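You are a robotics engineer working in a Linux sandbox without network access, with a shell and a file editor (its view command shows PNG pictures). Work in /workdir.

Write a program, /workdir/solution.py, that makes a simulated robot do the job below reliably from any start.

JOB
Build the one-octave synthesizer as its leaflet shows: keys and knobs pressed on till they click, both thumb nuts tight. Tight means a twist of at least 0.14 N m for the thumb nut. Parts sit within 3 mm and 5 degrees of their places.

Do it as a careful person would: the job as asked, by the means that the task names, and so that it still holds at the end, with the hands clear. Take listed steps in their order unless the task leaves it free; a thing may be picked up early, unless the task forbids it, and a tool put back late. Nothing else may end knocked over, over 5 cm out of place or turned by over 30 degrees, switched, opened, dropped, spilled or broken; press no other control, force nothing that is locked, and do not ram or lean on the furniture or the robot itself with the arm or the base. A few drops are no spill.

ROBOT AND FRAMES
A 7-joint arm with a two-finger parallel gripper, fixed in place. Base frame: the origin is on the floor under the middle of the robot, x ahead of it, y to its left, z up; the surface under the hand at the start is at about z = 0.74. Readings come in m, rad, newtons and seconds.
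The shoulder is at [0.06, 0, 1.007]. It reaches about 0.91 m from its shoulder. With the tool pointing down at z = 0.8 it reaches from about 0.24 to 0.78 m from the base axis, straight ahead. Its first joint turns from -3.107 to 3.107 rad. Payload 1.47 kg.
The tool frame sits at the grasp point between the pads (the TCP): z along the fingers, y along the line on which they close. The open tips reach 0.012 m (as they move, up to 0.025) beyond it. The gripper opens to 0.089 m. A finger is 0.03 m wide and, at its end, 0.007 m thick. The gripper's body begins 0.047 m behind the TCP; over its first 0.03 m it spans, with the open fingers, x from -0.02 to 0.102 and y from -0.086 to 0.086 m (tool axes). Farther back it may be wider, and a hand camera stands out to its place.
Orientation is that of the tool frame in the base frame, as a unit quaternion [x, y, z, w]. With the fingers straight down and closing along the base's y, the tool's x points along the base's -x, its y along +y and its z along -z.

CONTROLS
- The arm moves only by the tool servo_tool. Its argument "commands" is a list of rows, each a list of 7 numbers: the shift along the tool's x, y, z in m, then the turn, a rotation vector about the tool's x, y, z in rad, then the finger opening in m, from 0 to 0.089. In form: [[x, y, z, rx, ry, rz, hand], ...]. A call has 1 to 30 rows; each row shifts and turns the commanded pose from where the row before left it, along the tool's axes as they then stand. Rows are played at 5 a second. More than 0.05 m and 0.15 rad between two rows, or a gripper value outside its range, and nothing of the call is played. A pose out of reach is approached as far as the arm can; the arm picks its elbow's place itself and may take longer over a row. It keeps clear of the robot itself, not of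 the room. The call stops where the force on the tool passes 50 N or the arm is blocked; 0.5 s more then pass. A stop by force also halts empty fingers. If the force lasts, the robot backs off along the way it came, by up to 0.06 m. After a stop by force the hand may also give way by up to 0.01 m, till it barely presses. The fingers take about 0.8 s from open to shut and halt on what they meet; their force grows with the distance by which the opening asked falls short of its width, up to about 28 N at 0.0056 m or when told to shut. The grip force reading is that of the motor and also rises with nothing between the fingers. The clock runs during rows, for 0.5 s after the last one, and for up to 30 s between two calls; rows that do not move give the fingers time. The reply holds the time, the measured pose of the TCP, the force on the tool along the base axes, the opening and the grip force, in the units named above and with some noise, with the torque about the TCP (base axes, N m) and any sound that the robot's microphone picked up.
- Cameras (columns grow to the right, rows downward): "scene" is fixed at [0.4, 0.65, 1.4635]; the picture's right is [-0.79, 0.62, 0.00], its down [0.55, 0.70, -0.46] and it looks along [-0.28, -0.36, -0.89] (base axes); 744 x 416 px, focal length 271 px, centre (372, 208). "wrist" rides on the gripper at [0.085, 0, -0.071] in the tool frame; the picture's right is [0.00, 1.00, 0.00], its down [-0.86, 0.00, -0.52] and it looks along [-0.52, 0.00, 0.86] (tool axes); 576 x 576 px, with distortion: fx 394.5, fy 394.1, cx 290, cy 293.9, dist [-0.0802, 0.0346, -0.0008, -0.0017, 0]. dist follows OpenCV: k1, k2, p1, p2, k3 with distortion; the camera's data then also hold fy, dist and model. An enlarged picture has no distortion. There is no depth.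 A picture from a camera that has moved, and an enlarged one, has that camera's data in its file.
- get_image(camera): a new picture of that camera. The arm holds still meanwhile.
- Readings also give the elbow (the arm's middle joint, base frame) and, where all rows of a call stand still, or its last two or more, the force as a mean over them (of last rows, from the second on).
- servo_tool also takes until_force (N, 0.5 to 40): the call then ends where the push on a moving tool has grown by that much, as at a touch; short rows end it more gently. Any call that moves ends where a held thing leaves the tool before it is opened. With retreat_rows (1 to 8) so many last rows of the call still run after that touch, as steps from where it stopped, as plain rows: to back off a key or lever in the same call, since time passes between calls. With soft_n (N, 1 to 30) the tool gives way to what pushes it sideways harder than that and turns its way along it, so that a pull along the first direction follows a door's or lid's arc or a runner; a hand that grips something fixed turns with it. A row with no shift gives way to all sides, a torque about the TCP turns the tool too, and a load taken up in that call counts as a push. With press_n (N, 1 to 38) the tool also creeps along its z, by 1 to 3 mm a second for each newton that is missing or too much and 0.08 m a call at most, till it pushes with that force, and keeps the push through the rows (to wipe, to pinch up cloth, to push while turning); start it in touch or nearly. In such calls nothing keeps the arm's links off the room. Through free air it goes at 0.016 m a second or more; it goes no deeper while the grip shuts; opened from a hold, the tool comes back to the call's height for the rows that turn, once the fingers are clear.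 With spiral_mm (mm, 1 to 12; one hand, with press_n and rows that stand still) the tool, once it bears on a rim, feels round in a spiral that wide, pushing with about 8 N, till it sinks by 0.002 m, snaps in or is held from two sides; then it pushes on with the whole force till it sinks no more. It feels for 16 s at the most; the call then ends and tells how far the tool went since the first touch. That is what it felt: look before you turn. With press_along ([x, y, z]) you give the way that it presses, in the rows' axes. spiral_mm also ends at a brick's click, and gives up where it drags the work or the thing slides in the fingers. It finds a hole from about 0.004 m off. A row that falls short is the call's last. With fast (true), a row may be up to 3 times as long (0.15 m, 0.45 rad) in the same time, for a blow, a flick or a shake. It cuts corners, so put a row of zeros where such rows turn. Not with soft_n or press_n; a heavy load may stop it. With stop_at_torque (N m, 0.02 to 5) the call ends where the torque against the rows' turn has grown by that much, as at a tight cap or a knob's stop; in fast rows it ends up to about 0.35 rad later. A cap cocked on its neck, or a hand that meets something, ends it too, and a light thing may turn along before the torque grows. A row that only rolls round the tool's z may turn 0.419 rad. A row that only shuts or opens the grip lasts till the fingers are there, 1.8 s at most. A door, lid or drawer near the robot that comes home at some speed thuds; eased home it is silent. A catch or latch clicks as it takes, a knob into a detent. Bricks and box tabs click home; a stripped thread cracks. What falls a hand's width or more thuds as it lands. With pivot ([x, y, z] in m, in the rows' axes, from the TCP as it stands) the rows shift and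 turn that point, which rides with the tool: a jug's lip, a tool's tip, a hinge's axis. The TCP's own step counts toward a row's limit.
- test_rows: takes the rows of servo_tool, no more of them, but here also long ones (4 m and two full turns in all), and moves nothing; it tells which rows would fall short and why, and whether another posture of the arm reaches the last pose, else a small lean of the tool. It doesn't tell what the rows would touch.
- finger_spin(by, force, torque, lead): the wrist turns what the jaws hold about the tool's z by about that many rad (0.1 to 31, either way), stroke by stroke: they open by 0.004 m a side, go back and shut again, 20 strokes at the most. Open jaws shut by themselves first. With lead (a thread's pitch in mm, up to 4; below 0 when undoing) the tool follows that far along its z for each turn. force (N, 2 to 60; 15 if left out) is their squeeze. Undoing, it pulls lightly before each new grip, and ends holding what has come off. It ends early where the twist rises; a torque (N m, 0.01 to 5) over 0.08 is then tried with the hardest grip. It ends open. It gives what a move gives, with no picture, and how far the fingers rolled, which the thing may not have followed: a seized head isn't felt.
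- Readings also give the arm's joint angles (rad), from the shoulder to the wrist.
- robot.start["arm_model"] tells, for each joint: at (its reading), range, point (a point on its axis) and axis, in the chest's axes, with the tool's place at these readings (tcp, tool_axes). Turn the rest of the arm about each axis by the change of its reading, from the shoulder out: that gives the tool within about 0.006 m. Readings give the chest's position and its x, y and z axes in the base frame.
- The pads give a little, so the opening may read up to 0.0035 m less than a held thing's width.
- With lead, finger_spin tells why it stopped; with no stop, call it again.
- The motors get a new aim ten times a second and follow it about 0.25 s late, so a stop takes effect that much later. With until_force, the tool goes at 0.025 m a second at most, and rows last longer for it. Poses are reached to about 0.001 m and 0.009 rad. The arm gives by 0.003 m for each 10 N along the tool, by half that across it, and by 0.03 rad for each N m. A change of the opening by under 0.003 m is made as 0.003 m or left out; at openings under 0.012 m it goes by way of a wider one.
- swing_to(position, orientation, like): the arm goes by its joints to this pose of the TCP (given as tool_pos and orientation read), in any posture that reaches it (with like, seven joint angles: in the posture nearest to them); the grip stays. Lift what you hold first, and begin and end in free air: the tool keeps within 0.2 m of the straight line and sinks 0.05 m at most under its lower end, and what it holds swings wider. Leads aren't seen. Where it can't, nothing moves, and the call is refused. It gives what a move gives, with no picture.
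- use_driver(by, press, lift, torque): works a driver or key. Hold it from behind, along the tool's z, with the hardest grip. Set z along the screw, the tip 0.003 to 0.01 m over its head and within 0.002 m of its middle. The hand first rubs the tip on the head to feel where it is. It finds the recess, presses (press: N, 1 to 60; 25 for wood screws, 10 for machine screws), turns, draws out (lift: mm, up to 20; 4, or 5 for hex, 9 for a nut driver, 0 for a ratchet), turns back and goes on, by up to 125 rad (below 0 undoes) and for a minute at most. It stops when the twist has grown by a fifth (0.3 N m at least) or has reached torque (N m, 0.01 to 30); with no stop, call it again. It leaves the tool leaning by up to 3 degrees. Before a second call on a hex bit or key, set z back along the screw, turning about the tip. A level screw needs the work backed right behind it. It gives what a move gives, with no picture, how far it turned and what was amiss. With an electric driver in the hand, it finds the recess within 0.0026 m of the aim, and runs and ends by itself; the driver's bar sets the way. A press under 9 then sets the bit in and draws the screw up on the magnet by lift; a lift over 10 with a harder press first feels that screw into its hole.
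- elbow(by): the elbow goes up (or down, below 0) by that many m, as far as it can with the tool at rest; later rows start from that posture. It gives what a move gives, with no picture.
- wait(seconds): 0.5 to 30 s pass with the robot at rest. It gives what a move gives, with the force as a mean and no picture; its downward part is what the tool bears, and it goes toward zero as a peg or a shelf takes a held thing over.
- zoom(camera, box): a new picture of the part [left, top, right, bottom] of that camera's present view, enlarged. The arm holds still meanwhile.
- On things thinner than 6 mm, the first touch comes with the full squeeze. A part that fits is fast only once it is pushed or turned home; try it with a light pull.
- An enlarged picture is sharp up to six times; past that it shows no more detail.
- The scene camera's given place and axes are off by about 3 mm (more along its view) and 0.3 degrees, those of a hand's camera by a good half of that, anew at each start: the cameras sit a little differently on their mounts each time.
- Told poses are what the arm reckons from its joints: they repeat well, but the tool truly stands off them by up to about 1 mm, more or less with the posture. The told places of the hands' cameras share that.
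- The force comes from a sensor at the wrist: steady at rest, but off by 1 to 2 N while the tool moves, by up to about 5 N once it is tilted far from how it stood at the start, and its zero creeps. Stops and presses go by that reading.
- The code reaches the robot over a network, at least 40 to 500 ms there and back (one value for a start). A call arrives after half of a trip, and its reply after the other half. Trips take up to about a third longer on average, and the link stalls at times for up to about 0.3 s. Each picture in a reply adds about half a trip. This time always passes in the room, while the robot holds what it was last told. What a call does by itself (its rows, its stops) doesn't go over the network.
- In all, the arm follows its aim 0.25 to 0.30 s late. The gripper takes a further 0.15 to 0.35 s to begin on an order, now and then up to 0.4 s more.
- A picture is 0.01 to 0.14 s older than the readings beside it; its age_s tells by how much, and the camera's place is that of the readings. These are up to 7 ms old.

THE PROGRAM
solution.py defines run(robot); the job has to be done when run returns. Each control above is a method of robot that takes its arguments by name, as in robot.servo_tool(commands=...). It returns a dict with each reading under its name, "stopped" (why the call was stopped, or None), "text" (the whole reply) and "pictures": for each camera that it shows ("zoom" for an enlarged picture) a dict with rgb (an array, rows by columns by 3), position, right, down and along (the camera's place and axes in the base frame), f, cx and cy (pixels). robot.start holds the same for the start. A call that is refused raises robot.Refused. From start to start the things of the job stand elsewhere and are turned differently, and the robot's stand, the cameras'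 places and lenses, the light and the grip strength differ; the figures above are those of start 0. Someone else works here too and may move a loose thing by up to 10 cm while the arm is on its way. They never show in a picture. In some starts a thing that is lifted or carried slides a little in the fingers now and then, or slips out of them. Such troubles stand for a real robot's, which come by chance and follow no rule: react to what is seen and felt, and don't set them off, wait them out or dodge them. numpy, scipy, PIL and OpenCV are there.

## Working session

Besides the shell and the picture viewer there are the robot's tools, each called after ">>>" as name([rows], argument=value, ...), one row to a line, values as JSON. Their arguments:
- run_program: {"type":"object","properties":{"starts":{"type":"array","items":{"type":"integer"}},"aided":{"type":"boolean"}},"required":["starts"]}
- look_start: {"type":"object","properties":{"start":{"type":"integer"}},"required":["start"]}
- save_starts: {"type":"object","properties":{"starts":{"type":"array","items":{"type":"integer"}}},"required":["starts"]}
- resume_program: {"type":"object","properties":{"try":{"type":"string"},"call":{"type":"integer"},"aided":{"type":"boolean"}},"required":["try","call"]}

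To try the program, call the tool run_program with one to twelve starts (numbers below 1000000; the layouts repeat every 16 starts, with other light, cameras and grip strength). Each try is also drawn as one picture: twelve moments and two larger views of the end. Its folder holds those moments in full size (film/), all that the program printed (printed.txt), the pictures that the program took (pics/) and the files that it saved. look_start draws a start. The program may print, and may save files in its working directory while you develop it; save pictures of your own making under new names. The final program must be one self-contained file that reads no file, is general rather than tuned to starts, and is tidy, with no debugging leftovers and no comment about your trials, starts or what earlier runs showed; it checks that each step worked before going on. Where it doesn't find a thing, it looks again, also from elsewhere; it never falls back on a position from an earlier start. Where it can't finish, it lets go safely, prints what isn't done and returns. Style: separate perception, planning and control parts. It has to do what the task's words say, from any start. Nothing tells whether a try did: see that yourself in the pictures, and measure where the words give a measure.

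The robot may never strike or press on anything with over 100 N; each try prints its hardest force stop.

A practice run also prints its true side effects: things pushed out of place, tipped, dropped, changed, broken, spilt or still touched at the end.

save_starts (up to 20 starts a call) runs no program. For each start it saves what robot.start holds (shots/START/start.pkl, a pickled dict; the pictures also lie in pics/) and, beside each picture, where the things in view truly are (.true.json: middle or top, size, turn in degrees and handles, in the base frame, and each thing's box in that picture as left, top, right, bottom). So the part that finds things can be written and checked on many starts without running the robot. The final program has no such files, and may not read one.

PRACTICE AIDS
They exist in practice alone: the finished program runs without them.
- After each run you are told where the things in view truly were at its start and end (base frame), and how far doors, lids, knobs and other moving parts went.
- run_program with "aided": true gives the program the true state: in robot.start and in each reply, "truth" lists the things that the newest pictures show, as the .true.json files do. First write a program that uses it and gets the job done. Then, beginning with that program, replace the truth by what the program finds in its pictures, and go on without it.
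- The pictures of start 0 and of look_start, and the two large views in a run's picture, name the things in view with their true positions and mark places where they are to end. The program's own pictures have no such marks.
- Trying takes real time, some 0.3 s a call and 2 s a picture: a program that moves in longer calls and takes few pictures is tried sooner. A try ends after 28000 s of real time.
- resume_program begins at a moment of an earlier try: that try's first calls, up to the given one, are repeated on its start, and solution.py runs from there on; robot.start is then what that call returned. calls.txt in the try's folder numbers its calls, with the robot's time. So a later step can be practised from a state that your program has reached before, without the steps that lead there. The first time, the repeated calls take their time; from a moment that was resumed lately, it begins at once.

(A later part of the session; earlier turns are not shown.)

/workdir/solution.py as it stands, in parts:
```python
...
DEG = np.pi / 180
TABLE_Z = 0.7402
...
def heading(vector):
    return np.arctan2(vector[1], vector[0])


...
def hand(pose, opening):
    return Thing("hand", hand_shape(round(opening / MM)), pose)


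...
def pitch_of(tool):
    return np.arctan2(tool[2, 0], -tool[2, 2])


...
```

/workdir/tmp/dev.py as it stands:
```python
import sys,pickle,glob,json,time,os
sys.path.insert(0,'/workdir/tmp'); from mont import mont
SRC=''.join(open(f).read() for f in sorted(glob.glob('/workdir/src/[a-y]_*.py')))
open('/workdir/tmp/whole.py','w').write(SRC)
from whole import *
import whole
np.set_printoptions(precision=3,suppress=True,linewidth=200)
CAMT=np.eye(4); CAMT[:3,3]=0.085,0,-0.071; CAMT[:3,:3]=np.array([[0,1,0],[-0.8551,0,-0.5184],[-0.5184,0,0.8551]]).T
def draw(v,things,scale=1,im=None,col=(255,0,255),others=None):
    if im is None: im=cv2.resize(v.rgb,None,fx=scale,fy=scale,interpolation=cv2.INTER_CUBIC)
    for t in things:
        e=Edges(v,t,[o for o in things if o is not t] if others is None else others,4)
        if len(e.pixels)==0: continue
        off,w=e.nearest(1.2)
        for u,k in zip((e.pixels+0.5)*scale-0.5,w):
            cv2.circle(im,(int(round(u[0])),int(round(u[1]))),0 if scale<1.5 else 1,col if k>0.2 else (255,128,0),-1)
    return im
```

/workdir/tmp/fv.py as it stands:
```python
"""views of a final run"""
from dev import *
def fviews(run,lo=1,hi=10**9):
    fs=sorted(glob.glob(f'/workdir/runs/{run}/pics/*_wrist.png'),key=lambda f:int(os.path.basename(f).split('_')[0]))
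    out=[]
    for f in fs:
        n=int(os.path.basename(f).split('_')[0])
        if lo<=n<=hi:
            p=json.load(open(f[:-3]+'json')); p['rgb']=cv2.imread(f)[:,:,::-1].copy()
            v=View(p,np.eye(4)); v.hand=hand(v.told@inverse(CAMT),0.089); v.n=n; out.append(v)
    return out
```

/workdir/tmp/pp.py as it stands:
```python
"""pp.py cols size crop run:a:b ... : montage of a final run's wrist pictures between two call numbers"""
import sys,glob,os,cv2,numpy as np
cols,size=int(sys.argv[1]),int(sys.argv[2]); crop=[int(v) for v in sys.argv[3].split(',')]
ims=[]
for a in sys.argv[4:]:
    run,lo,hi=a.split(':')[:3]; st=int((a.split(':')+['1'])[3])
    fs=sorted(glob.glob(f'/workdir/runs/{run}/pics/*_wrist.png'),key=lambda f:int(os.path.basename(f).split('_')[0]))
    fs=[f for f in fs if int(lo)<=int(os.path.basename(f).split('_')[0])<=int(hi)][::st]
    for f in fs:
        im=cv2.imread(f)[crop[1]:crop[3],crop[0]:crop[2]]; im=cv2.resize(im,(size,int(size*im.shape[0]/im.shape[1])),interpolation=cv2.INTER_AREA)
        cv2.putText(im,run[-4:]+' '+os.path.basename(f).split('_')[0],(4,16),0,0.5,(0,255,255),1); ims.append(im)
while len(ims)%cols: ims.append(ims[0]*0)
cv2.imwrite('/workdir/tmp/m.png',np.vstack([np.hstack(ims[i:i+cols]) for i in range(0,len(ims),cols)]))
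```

View /workdir/tmp/m.png

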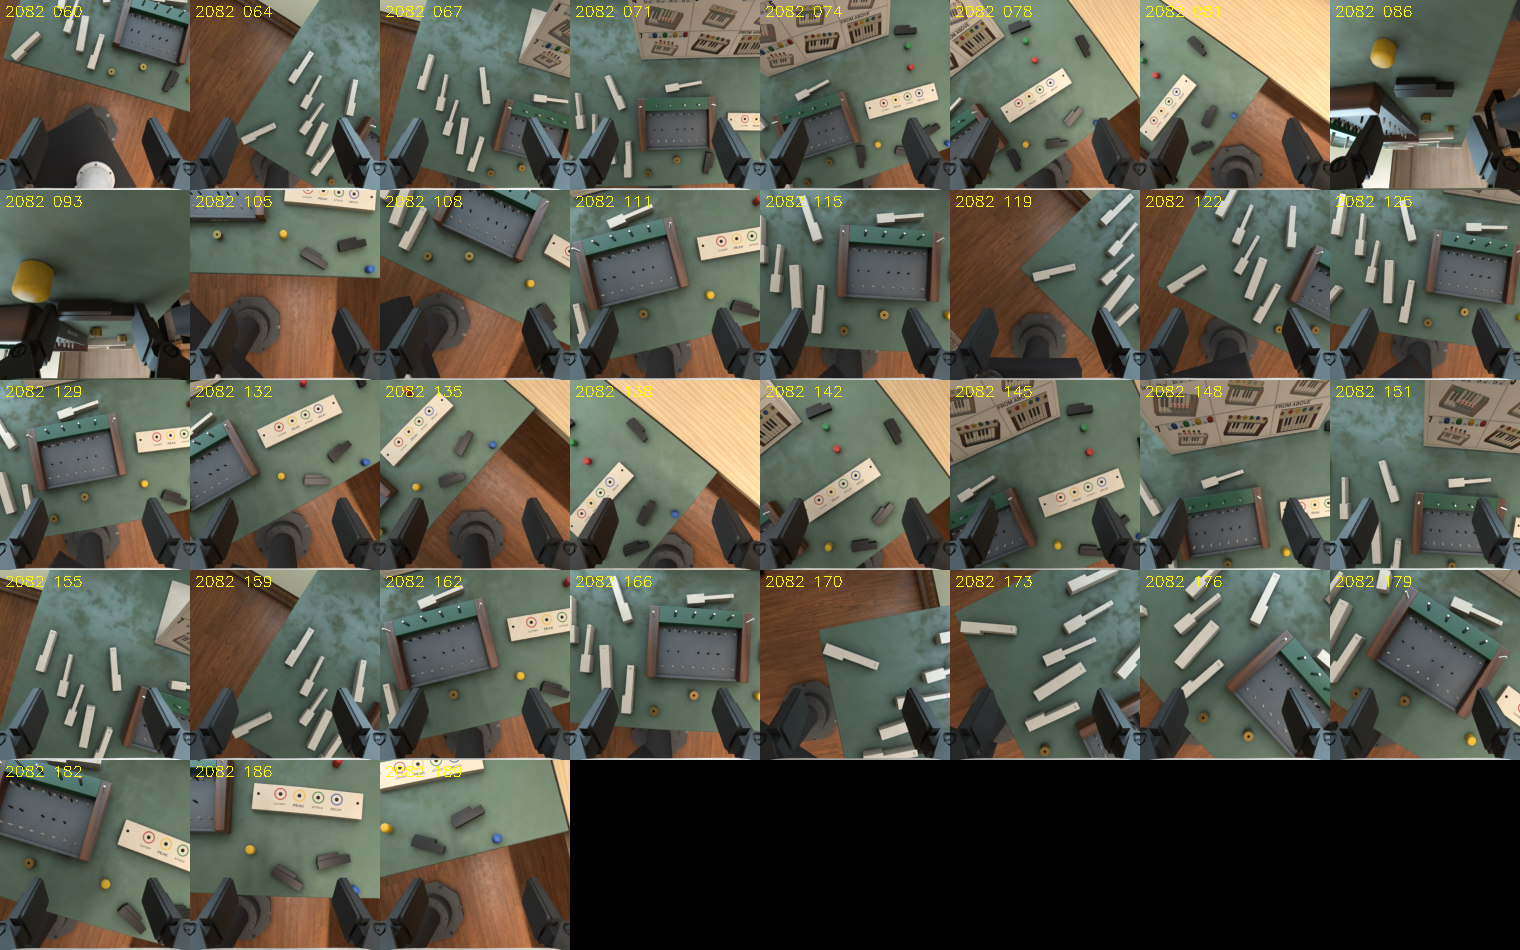

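View /workdir/runs/061_start2082/film.png

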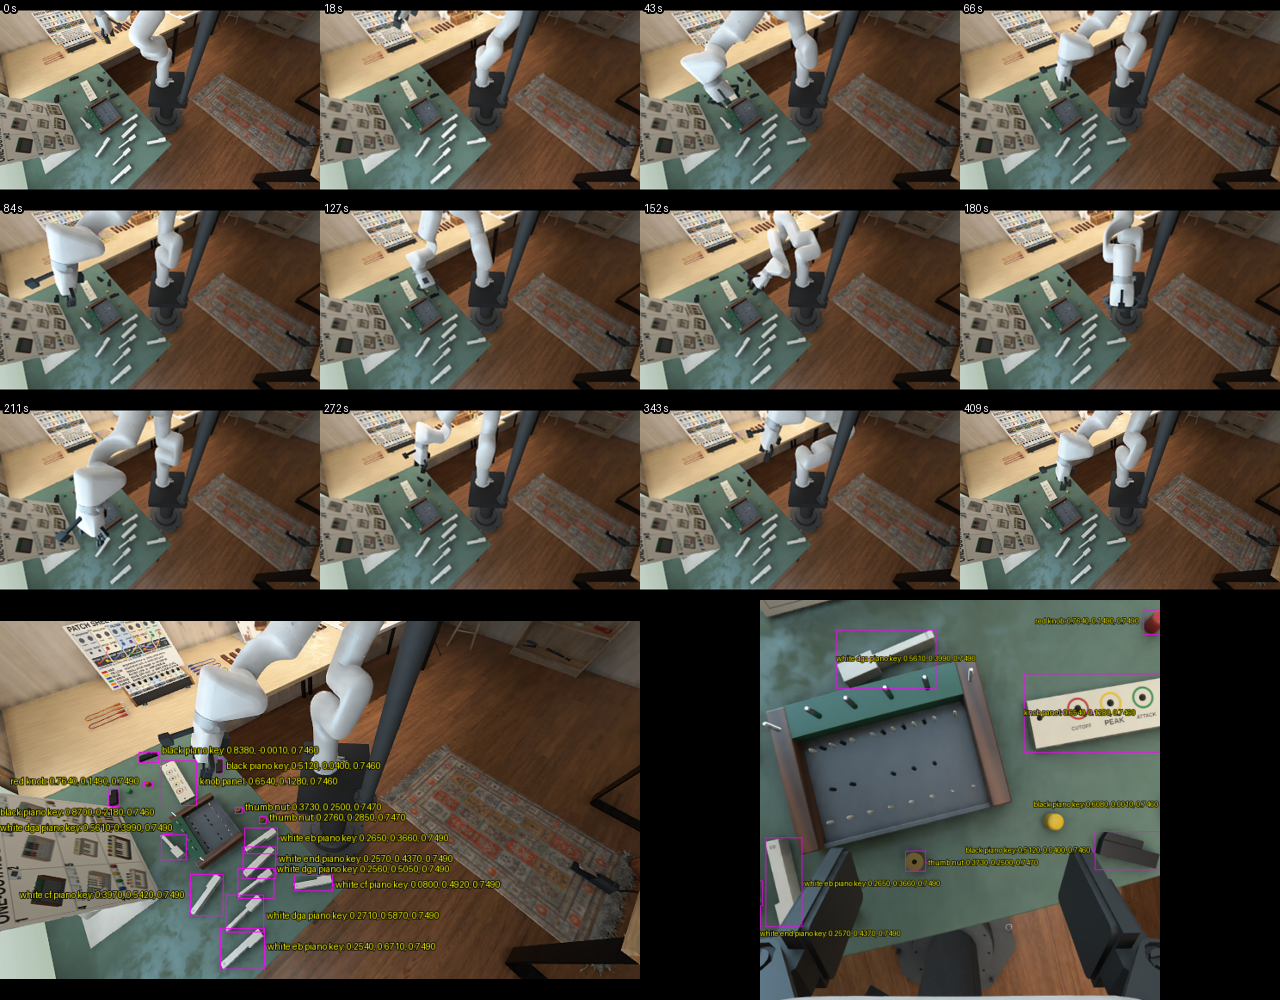

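```bash
cd /workdir && python3 tmp/pp.py 10 152 0,0,576,576 061_start2079:140:420 && cp tmp/m.png tmp/m1.png; cd tmp; cat > t82.py <<'E'
from fv import *
for v in fviews('061_start2082',84,112):
    t=v.hand.pose
    d=v.told[:3,2]-0.2*v.told[:3,1]; p=v.told[:3,3]+d*(TABLE_Z-v.told[2,3])/d[2]
    print(v.n,'tcp',t[:3,3].round(3),'pitch',round(pitch_of(t)/DEG),'yaw',round(heading(t[:3,0])/DEG),'aimed at',p.round(3))
E
python3 t82.py; cd ..; grep -n "    def route" -A48 solution.py
```

```text
86 tcp [0.446 0.144 0.813] pitch -30 yaw -56 aimed at [0.446 0.144 0.74 ]
93 tcp [0.437 0.158 0.766] pitch -30 yaw -55 aimed at [0.469 0.112 0.74 ]
105 tcp [0.383 0.011 0.966] pitch 31 yaw 47 aimed at [0.453 0.085 0.74 ]
108 tcp [0.35  0.141 0.966] pitch 31 yaw 70 aimed at [0.385 0.236 0.74 ]
111 tcp [0.425 0.22  0.956] pitch 31 yaw 31 aimed at [0.511 0.271 0.74 ]
1708:    def route(self, joints, start, goal, opening, held, obstacles):
1709-        """Poses with joint angles between which the arm can swing: above the start, on the way, above the goal."""
1710-        def raised(tool, height):
1711-            return shift(z=max(0.0, height - lowest(carried(tool, opening, held)))) @ tool
1712-
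1713-        def drawn_in(tool):
1714-            inward = max(0.0, self.kinematics.radius(tool[:3, 3]) - 0.5)
1715-            return shift(*-inward * turn(z=self.kinematics.bearing(tool[:3, 3]))[:3, 0]) @ tool
1716-
1717-        for height, detour in product((0.045, 0.07, 0.1, 0.15, 0.22, 0.34), (False, True)):
1718-            first, last = raised(start, height), raised(goal, height)
1719-            poses = [drawn_in(first), drawn_in(last), last] if detour else [last]
1720-            postures = [self.kinematics.solve(pose) for pose in poses]
1721-            if any(posture is None for posture in postures):
1722-                continue
1723-            begin = self.kinematics.follow(joints, first)
1724-            swings = zip([begin] + postures, postures)
1725-            if begin is not None and all(self._swing_is_free(*swing, opening, held, obstacles) for swing in swings):
1726-                return first, list(zip(poses, postures))
1727-        return None, None
1728-
1729-    def _swing_is_free(self, start, end, opening, held, obstacles):
1730-        for joints in np.linspace(start, end, 3 + int(np.abs((end - start) * (16, 16, 8, 12, 6, 6, 4)).max())):
1731-            movers = carried(self.kinematics.forward(joints)[0], opening, held)
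1732-            if lowest(movers) < 0.03 or clearance(movers, obstacles, 0.02) < 0.015:
1733-                return False
1734-            if not self._arm_is_free(joints, obstacles[:2]):
1735-                return False
1736-        return True
1737-
1738-
1739-# ======================================================================================================
1740-# Control
1741-# ======================================================================================================
1742-
1743-class Setback(Exception):
1744-    """Something didn't go as planned; the step is tried again after a look at `place`, or for the `lost` kind."""
1745-
1746-    def __init__(self, reason, place=None, lost=None):
1747-        super().__init__(reason)
1748-        self.place, self.lost = place, lost
1749-
1750-
1751-class Failure(Exception):
1752-    """Something went wrong that another try wouldn't mend."""
1753-
1754-
1755-class Arm:
1756-    """Moves the tool and the fingers, and keeps track of the commanded pose and of what is held."""
```

View /workdir/tmp/m1.png

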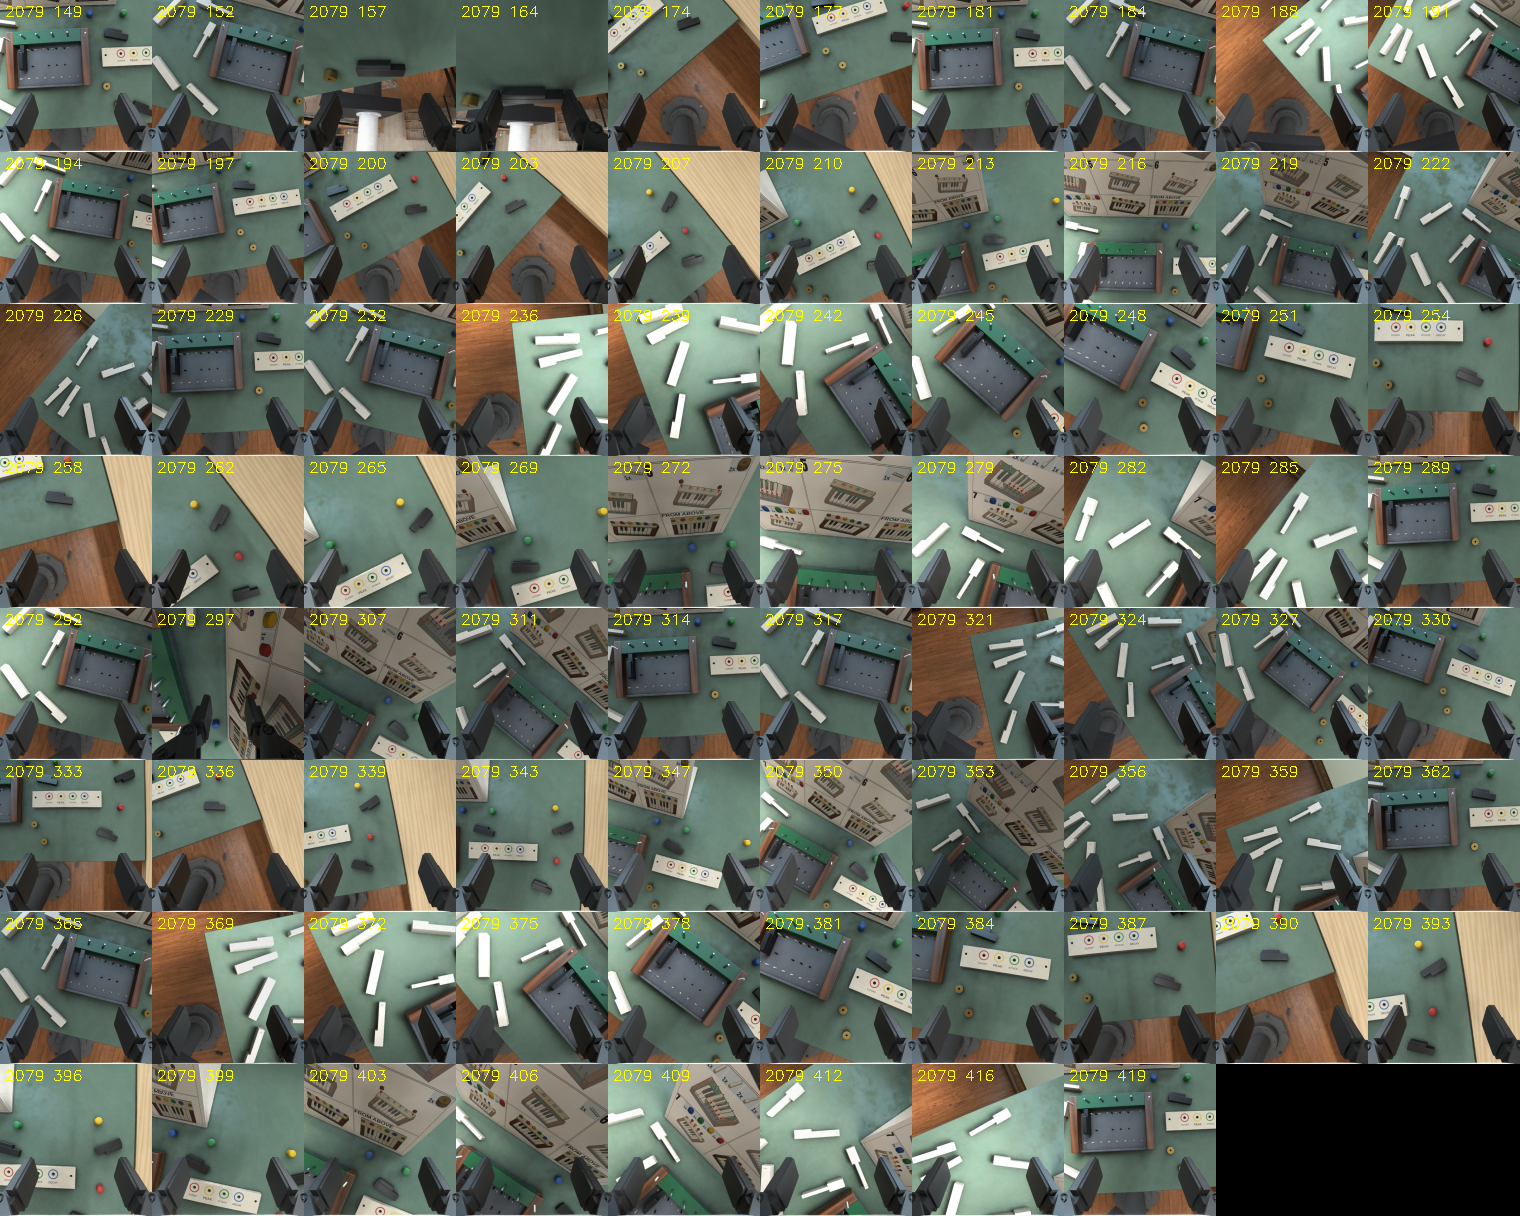

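```bash
cd /workdir; sed -n 1755,1884p solution.py; sed -n 1520,1569p solution.py; sed -n 689,737p solution.py; sed -n 1134,1165p solution.py
```

```text
class Arm:
    """Moves the tool and the fingers, and keeps track of the commanded pose and of what is held."""

    def __init__(self, robot):
        self.robot, self.reading = robot, robot.start
        self.aim, self.opening = self.pose, min(robot.start["width"], 0.089)
        self.camera = inverse(self.pose) @ View(robot.start["pictures"]["wrist"], np.eye(4)).told
        self.looks = 0
        self.mount, self.table_colour = np.eye(4), None
        self.held = None  # a Thing, with its pose in the tool's frame
        self.clicked = False  # since the last part was taken

    @property
    def pose(self):
        pose = shift(*self.reading["tool_pos"])
        pose[:3, :3] = Rotation.from_quat(self.reading["orientation"]).as_matrix()
        return pose

    @property
    def joints(self):
        return np.array(self.reading["joint angles"])

    @property
    def width(self):
        return self.reading["width"]

    def _note(self, reading):
        """Takes in a reply; tells whether the call ran to its end."""
        self.reading = reading
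        self.clicked |= any(sound in str(reading.get("heard")) for sound in ("snap", "click"))
        distance, angle = gap(self.aim, self.pose)
        if reading["stopped"] or distance > 0.002:
            self.aim = shift(*self.pose[:3, 3] - self.aim[:3, 3]) @ self.aim
        if angle > 0.02:
            self.aim = self.pose
        return not reading["stopped"]

    def _check_hold(self):
        if self.held and self.reading["stopped"]:
            self._note(self.robot.wait(seconds=1.0))
        if self.held and self.width < 0.005:
            kind, self.held = self.held.kind, None
            raise Setback(f"the {kind} slipped out of the fingers", self.pose[:3, 3], kind)

    def _rows(self, start, end, step):
        twist = difference(start, end)
        count = int(max(1, np.ceil(np.linalg.norm(twist[:3]) / step), np.ceil(np.linalg.norm(twist[3:]) / 0.14)))
        twist /= count
        return [[*twist[:3] @ turn(*twist[3:] * i)[:3, :3], *twist[3:], self.opening] for i in range(count)]

    def move(self, *poses, step=0.04, guard=None, soft=None):
        """Goes straight through the poses; with a guard, only until the push grows by that many newtons."""
        rows = [row for start, end in zip((self.aim, *poses), poses) for row in self._rows(start, end, step)]
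        rows.append([0] * 6 + [self.opening])
        options = {name: value for name, value in (("until_force", guard), ("soft_n", soft)) if value}
        arrived = True
        while rows and arrived:
            batch, rows = np.array(rows[:30]), rows[30:]
            for row in batch:
                self.aim = self.aim @ nudge(row[:6])
            arrived = self._note(self.robot.servo_tool(commands=batch.tolist(), **options))
        self._check_hold()
        return arrived

    def rise(self, height, guard=None):
        return self.move(shift(z=height) @ self.aim, guard=guard)

    def settle(self, pose, guard=None):
        """Goes to a pose exactly. The arm ignores very small steps, so the last one is made large enough."""
        for _ in range(3):
            if not self.move(shift(z=0.004) @ pose @ turn(z=0.025), pose, guard=guard):
                return False
            if gap(pose, self.pose)[0] < 0.0009:
                break
            self.aim = shift(*self.pose[:3, 3] - self.aim[:3, 3]) @ self.aim
        return True

    def swing(self, pose, joints):
        """Goes to a pose by the joints; False if that is refused."""
        quaternion = Rotation.from_matrix(pose[:3, :3]).as_quat()
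        try:
            reading = self.robot.swing_to(position=pose[:3, 3].tolist(), orientation=quaternion.tolist(),
                                          like=joints.tolist())
        except self.robot.Refused:
            return False
        self.aim = pose
        arrived = self._note(reading)
        self._check_hold()
        if not arrived and gap(pose, self.pose)[0] > 0.005:
            self.rise(0.03, guard=10)
            raise Setback("the arm was stopped on its way", self.pose[:3, 3])
        return True

    def feel_for_hole(self):
        """Feels round in a small spiral, pushing lightly, till the held part sinks."""
        self._note(self.robot.servo_tool(commands=[[0, 0, 0, 0, 0, 0, self.opening]] * 2, press_n=8, spiral_mm=2.5))
        self.aim = self.pose
        self._check_hold()

    def grip(self, opening):
        if opening != self.opening:
            self.opening = opening
            self._note(self.robot.servo_tool(commands=[[0, 0, 0, 0, 0, 0, float(opening)]]))

    def squeeze(self, least):
        """Shuts the fingers on a part at least this wide. They grow longer as they shut, so they stop if it's gone."""
        if least > 0.04:
            self.grip(least - 0.005)
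        if least <= 0.04 or self.width > least:
            self.grip(0.0)

    def drag(self, way):
        """Slides along with a light push on whatever is under the finger tips."""
        rows = self._rows(self.aim, shift(*way) @ self.aim, 0.004)
        self._note(self.robot.servo_tool(commands=np.array(rows).tolist(), press_n=4, until_force=11))
        self.aim = self.pose

    def release(self, slack):
        self.held = None
        self.grip(min(self.width + slack, 0.089))

    def spin(self, torque, pitch):
        """Screws down what is between the fingers, by some turns; gives the twist at which it stuck, if it did."""
        reading = self.robot.finger_spin(by=31, force=15, torque=torque, lead=pitch)
        self._note(reading)
        self.aim, self.opening = self.pose, self.width
        ending = reading["stopped"] or ""
        slipped = re.search(r"(\d+\.\d+) N m", ending)
        return torque if "torque asked for" in ending else float(slipped[1]) if slipped else 0.0


class Planner:
    """Chooses grasps, spots on the table and ways through the air."""

    def __init__(self, kinematics, camera):
        self.kinematics, self.camera = kinematics, camera
        self.failed = []  # poses of the tool that the arm turned out not to reach
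        self.crowded = []  # places where nothing more should be laid down

    def posture(self, tool, obstacles):
        """Joint angles for a pose, if there are any that keep the forearm off the obstacles."""
        if any(np.less(gap(tool, pose), (0.06, 0.2)).all() for pose in self.failed):
            return None
        joints = self.kinematics.solve(tool)
        return joints if joints is not None and self._arm_is_free(joints, obstacles) else None

    def _accessible(self, tool, obstacles):
        """Tells whether the arm gets to a pose near the table, and to those on its way there."""
        return all(self.posture(shift(z=z) @ pose, obstacles) is not None
                   for pose, z in ((tool, 0), (tool, 0.06), (short_of(tool), 0), (short_of(tool), 0.03)))

    def _arm_is_free(self, joints, obstacles):
        pivots = self.kinematics.forward(joints)[1]
        forearm = np.linspace(pivots[3], pivots[5], 6)
        return forearm[:, 2].min() > TABLE_Z + 0.09 and all(thing.distance(forearm) > 0.07 for thing in obstacles)

    def _awkwardness(self, tool):
        """How far the wrist has to turn for a pose, 0 to 1."""
        return abs(wrap(self.kinematics.bearing(tool[:3, 3]) - heading(tool[:3, 1]) - np.pi / 2)) / np.pi

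    @staticmethod
    def has_room(thing, grasp, obstacles, room):
        """Tells whether the open hand keeps off the obstacles on its way to a grasp."""
        tool = grasp.pose(thing)
        hands = (hand(tool, grasp.opening), hand(lifted(tool, 0.024), grasp.opening),
                 hand(short_of(tool), max(grasp.opening, LOOKING_GAP)))
        return all(clearance([one], obstacles + [STAND], 0.01) > room for one in hands)

    def _first_feasible(self, thing, grasps, obstacles, room):
        for grasp in sorted(grasps, key=lambda g: g.cost + self._awkwardness(thing.pose @ g.tool)):
            for slack in (0.016, 0.009, 0.005) if room < 0.002 else (0.016, 0.009):
                grasp = replace(grasp, opening=min(grasp.width + slack, 0.089))
                tool = grasp.pose(thing)
                movers = [hand(tool, grasp.opening)]
                if lowest(movers) > 0.0005 and self.has_room(thing, grasp, obstacles, room):
                    if clearance(movers, [thing], 0.01) > 0.001 and self._accessible(tool, obstacles):
                        return grasp
                    break
        return None

        self.top = cv2.fillConvexPoly(np.zeros(seen.shape, np.uint8), self.outline, 1) > 0
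        self.bare = self.top & grow(bare > 0, 1)
        self.covered = self.top & (seen > 0) & ~self.bare
        self.room = ndimage.distance_transform_edt(self.top) * self.CELL

    def _outline(self, evidence):
        """The corners of the rectangle of the table's size that takes in most of what looks like table."""
        length, width = (np.array(TABLE_SIZE) + 0.01) / self.CELL / 2
        radius, found = int(np.hypot(length, width)) + 1, []
        for angle in np.arange(0, 180) * DEG:
            corners = np.int32(np.round(rectangle(-length, length, -width, width) @ turn(z=angle)[:2, :2]))
            inside = cv2.fillConvexPoly(np.zeros((2 * radius + 1,) * 2, np.float32), corners + radius, 1)
            _, score, _, cell = cv2.minMaxLoc(cv2.filter2D(evidence, -1, inside, borderType=cv2.BORDER_CONSTANT))
            found.append((score, np.int32(corners + cell)))
        return max(found, key=lambda item: item[0])[1]

    def points(self, cells):
        flat = (np.asarray(cells) - self.SIZE / 2) * self.CELL
        return np.concatenate([flat, np.full_like(flat[..., :1], TABLE_Z)], -1)

    def cells(self, points):
        return np.clip(np.int32(np.round(np.asarray(points)[..., :2] / self.CELL + self.SIZE / 2)), 0, self.SIZE - 1)

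    def margin(self, points):
        """How far the points are inside the table's edge."""
        return self.room[tuple(self.cells(points).T[::-1])]

    def mask(self, view):
        """The pixels of a view that look at the table."""
        corners = self.points(self.outline)
        rim = np.linspace(corners, np.roll(corners, -1, 0), 20, axis=1).reshape(-1, 3)
        return cv2.fillPoly(np.zeros(view.rgb.shape[:2], np.uint8), [np.int32(view.project(rim))], 1) > 0

    def find_leaflet(self, case):
        """The leaflet stands where its footprint is covered and has bare table before it and beside it."""
        covered = cv2.fillConvexPoly(np.uint8(self.covered), cv2.convexHull(self.cells(case.corners)), 0)
        x, y = np.meshgrid(*[np.arange(-55, 56) * self.CELL] * 2)
        best, best_score = None, 0.015 / self.CELL ** 2
        for yaw in heading(case.pose[:3, 0]) + np.arange(-60, 60, 1.5) * DEG:
            across, behind = np.abs(x * np.cos(yaw) + y * np.sin(yaw)), y * np.cos(yaw) - x * np.sin(yaw)
            footprint = (across < 0.203) & (behind > 0) & (behind < 0.1)
            border = (across < 0.223) & (behind > -0.02) & (behind < 0.1) & ~footprint
            score = (cv2.filter2D(np.float32(covered), -1, np.float32(footprint) - border)
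                     - 2 * cv2.filter2D(np.float32(self.bare), -1, np.float32(footprint) - 0.25 * border))
            _, top, _, cell = cv2.minMaxLoc(score)
            if top > best_score:
                best, best_score = Thing("leaflet", LEAFLET, shift(*self.points(cell)) @ turn(z=yaw)), top
        return best



class World:
    """What is known to be on the table."""

    def __init__(self, table, case):
        self.table, self.case = table, case
        self.leaflet = table.find_leaflet(case)
        self.loose = []
        self.lost = None  # the kind of a part that has fallen or has been moved, until it turns up
        self.suspects = []  # the poses that it could have
        self.doubted = []  # places where a part couldn't be taken
        self.portraits = []  # the case from above, as it looked after the last step

    @property
    def fixtures(self):
        return [self.case, self.leaflet] if self.leaflet else [self.case]

    def obstacles(self, without=None):
        return self.fixtures + [thing for thing in self.loose if thing is not without]

    def missing(self, needed):
        """How many parts of each kind haven't been found, of those that `needed` counts."""
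        return needed - Counter(thing.kind for thing in self.loose)

    def surplus(self, needed):
        """The parts of those kinds of which there seem to be too many."""
        extra = Counter(thing.kind for thing in self.loose) - needed
        return [thing for thing in self.loose if thing.kind in extra]

    def doubts(self, thing):
        return sum(np.linalg.norm(place - thing.centre) < 0.015 for place in self.doubted)
```

```bash
cd /workdir && cat src/z_dev.py | head -120; ls runs/056_start3158; nproc; sed -n 1238,1326p solution.py
```

```text
# ---------------------------------------------------------------- development only
import sys as _sys, pickle as _pickle, time as _time, traceback as _tb
_LOG = []
def _fmt(x):
    if isinstance(x, Thing): return f"<{x.kind} {np.round(x.centre*1000,1)} up{np.round(x.pose[2,:3],2)} y{heading(x.pose[:3,1])/DEG:.1f}>"
    if isinstance(x, Grasp): return f"<w{x.width*1000:.1f} o{x.opening*1000:.0f} c{x.cost:.2f} k{np.linalg.norm(x.skew)/DEG:.0f}>"
    if isinstance(x, Step): return x.name
    return ''
class _Rec:
    def __init__(s, robot):
        s._r = robot; s.start = robot.start; s.Refused = robot.Refused; s.n = 0
        _LOG.append(('start', {}, s._strip(robot.start)))
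    def _strip(s, r):
        r = dict(r); r.pop('text', None)
        if 'pictures' in r: r['pictures'] = {k: {a: b for a, b in p.items() if a != 'rgb'} for k, p in r['pictures'].items()}
        return r
    def __getattr__(s, name):
        def call(**k):
            try: r = getattr(s._r, name)(**k)
            except s._r.Refused as e:
                _LOG.append((name, k, str(e))); print('      REFUSED', name, str(e)[:200]); raise
            _LOG.append((name, k, s._strip(r))); s.n += 1
            if r.get('stopped') or r.get('heard'):
                print(f"      #{s.n} {name} t{r.get('t')} z{r['tool_pos'][2]*1000-740.2:.1f} F{r['ft_force']} w{r['width']}", (r.get('stopped') or '')[:45], r.get('heard') or '')
            return r
        return call
def _trace(cls, name):
    f = getattr(cls, name)
    def g(self, *a, **k):
        print(f"  {name} #{_REC.n}", *[_fmt(x) for x in a]); return f(self, *a, **k)
    setattr(cls, name, g)
for _n in ('find_case','calibrate_camera','survey','pick','put_down','lower_into_place','press_home','tighten','slide_free','recover','take_stock'):
    _trace(Job, _n)
_DUMP = []
def _pt(t): return (t.kind, len(t.shape.solids), t.pose, [s.drawing for s in t.shape.solids] if t.kind == 'leaflet' else None)
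def _pv(v): return dict(n=v.n, mount=inverse(v.told) @ v.pose, hand=v.hand.pose, opening=v.opening)
_look = Arm.look
def _look2(self):
    v = _look(self); v.n = _REC.n; v.opening = max(self.width, 0); return v
Arm.look = _look2
_up = World.update
def _up2(w, views, needed, caution):
    before = [_pt(t) for t in w.loose]; lost = w.lost; case = _pt(w.case); t0 = _time.process_time()
    _up(w, views, needed, caution)
    if not any(d['who'] == 'table' for d in _DUMP): _DUMP.append(dict(who='table', n=0, table={k: v for k, v in w.table.__dict__.items()}))
    _DUMP.append(dict(n=_REC.n, who='stock', views=[_pv(v) for v in views], before=before, loose=[_pt(t) for t in w.loose], fixtures=[_pt(t) for t in w.fixtures], needed=needed, lost=lost, case=case, portraits=[_pv(p) for p in w.portraits]))
    got = Counter(t.kind for t in w.loose)
    print('    stock', len(views), 'views; missing', dict(needed - got), 'extra', dict(got - needed), 'lost', lost, '->', w.lost, 'odd', [_fmt(t) for t in w.loose if not (t.grounded and (t.upright or t.kind == 'black key'))], 'cpu %.0f' % (_time.process_time() - t0))
World.update = _up2
_fl = World._search
def _fl2(w, views):
    f = sorted(_fl(w, views), key=lambda r: -r.support); print('    search', [round(r.support, 2) for r in f[:4]], _fmt(f[0].thing) if f else ''); return f
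World._search = _fl2
_fit = fit
def fit(view, thing, frame, reach, others=()):
    r = _fit(view, thing, frame, reach, others)
    f = _sys._getframe(1)
    while f.f_code.co_name in ('fit_on_table', '<genexpr>', '<listcomp>', 'tried'): f = f.f_back
    who = f.f_code.co_name
    if who not in ('things', 'is_gone', 'identify') and not (who == 'see_held' and not np.any(reach)): _note_fit(who, view, thing, r, frame, reach, others)
    return r
def _note_fit(who, view, thing, r, frame, reach, others):
    d = difference(frame, r.thing.pose @ inverse(thing.pose) @ frame)
    print(f"    fit #{_REC.n} {who} {r.thing.kind} s{r.support:.2f} mm{np.round(d[:3]*1000,1)} deg{np.round(d[3:]/DEG,1)}")
    _DUMP.append(dict(n=_REC.n, who=who, view=_pv(view), thing=_pt(thing), out=_pt(r.thing), support=r.support, frame=frame, reach=reach, others=[_pt(o) for o in others]))
_id = identify
def identify(view, thing, others):
    r = _id(view, thing, others); _note_fit('inspect', view, thing, r, shift(*thing.centre), None, others); return r
_us = Job.underside
def _us2(self):
    r = _us(self); p = inverse(self.world.case.pose) @ self.arm.pose @ self.arm.held.pose; s = STEPS[self.done]
    print(f"    at #{_REC.n} off{np.round(p[:2,3]*1000-s.place[:2],1)} z{r.min():.1f}..{r.max():.1f}"); return r
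Job.underside = _us2
_ld = label_darkness
def label_darkness(*a):
    r = _ld(*a); print('    label', a[2], r); return r
_KEEP = False
_run = run
def run(robot):
    global _REC
    _REC = _Rec(robot); real = _sys.stdout; t0 = _time.process_time()
    np.set_printoptions(suppress=True, linewidth=200)
    if not _KEEP: _sys.stdout = open('out.txt', 'w', buffering=1)
    try: _run(_REC)
    except Exception:
        if _KEEP: raise
        print(_tb.format_exc())
    finally:
        if not _KEEP:
            print('cpu', _time.process_time() - t0); _sys.stdout = real
            _pickle.dump(_LOG, open('log.pkl', 'wb')); _pickle.dump(_DUMP, open('dump.pkl', 'wb'))
            L = [l.strip()[:110] for l in open('out.txt') if not l.startswith(' ')]
            print(' | '.join(L[-6:])[-300:])
calls.txt
dump.pkl
film
film.png
log.pkl
out.txt
pics
printed.txt
solution.py
2
LOOKING_GAP = 0.04  # the opening at which the fingers leave a part in plain view


class Kinematics:
    """The arm's joints, with the elbow kept straight above the line from the shoulder to the wrist."""

    FREE = [0, 1, 3, 4, 5, 6]

    def __init__(self, start):
        model = start["arm_model"]
        chest = shift(*start["chest position"])
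        chest[:3, :3] = np.array(start["chest axes"]).T
        self.zero, self.range = np.array(model["at"]), np.array(model["range"])
        self.pivots, self.axes = transform(chest, model["point"]), unit(np.array(model["axis"]) @ chest[:3, :3].T)
        self.tool = shift(*model["tcp"])
        self.tool[:3, :3] = np.array(model["tool_axes"]).T
        self.tool = chest @ self.tool
        self.shoulder = self.pivots[0]

    def forward(self, joints):
        """The tool's pose, and a point on each joint's axis with that axis."""
        motion, pivots, axes = np.eye(4), [], []
        for pivot, axis, angle in zip(self.pivots, self.axes, joints - self.zero):
            pivots.append(transform(motion, pivot))
            axes.append(motion[:3, :3] @ axis)
            step = turn(*axis * angle)
            step[:3, 3] = pivot - step[:3, :3] @ pivot
            motion = motion @ step
        return motion @ self.tool, np.array(pivots), np.array(axes)

    def bearing(self, point):
        return heading(point[:2] - self.shoulder[:2])

    def polar(self, radius, bearing, height=0.0):
        return np.r_[self.shoulder[:2] + radius * np.array([np.cos(bearing), np.sin(bearing)]), TABLE_Z + height]

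    def radius(self, point):
        return np.linalg.norm(point[:2] - self.shoulder[:2])

    def follow(self, joints, pose):
        """The joint angles for a pose of the tool that are reached from the given ones; None if there are none."""
        joints = joints.copy()
        for _ in range(25):
            tool, pivots, axes = self.forward(joints)
            error = difference(tool, pose).reshape(2, 3) @ tool[:3, :3].T * [[1], [0.3]]
            if np.linalg.norm(error) < 2e-4:
                return joints
            rates = np.c_[np.cross(axes, tool[:3, 3] - pivots), 0.3 * axes][self.FREE]
            step = rates @ np.linalg.solve(rates.T @ rates + 1e-4 * np.eye(6), error.ravel())
            joints[self.FREE] += step / max(1, 2 * np.abs(step).max())
        return None

    def solve(self, pose):
        """Joint angles for a pose of the tool, well inside their ranges; None if there are none."""
        wrist = transform(pose, (0, 0, -0.247))
        if np.linalg.norm(wrist - self.shoulder) > 0.725:
            return None
        bearing = self.bearing(wrist)
        roll = wrap(bearing - heading(pose[:3, 1]) - np.pi / 2)
        for twist in (0.0, 1.3, -1.3):
            if (joints := self.follow(np.array([bearing, 0.3, 0, 1.5, twist, 1.2, roll]), pose)) is not None:
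                joints = wrap(joints - self.range.mean(1)) + self.range.mean(1)
                inside = (joints > self.range[:, 0] + 0.12) & (joints < self.range[:, 1] - 0.12)
                if inside.all() and joints[3] > 0.55 and abs(joints[4]) < 2 and abs(joints[5]) > 0.2:
                    return joints
        return None


def clearance(movers, obstacles, far=0.03):
    """The least room, up to `far`, between any of the movers and any of the obstacles."""
    room = far
    for mover in movers:
        points = mover.points
        for obstacle in obstacles:
            if obstacle.distance(points, 2 * far) < 2 * far:
                room = min(room, obstacle.distance(points, far), mover.distance(obstacle.points, far))
    return room


def lowest(things):
    """The height of the things' lowest point above the table."""
    return min(thing.corners[:, 2].min() for thing in things) - TABLE_Z


def carried(tool, opening, held):
    """The hand at a pose, with what it holds; the pose of `held` is in the tool's frame."""
    return [hand(tool, opening)] + ([held.at(tool @ held.pose)] if held else [])
```

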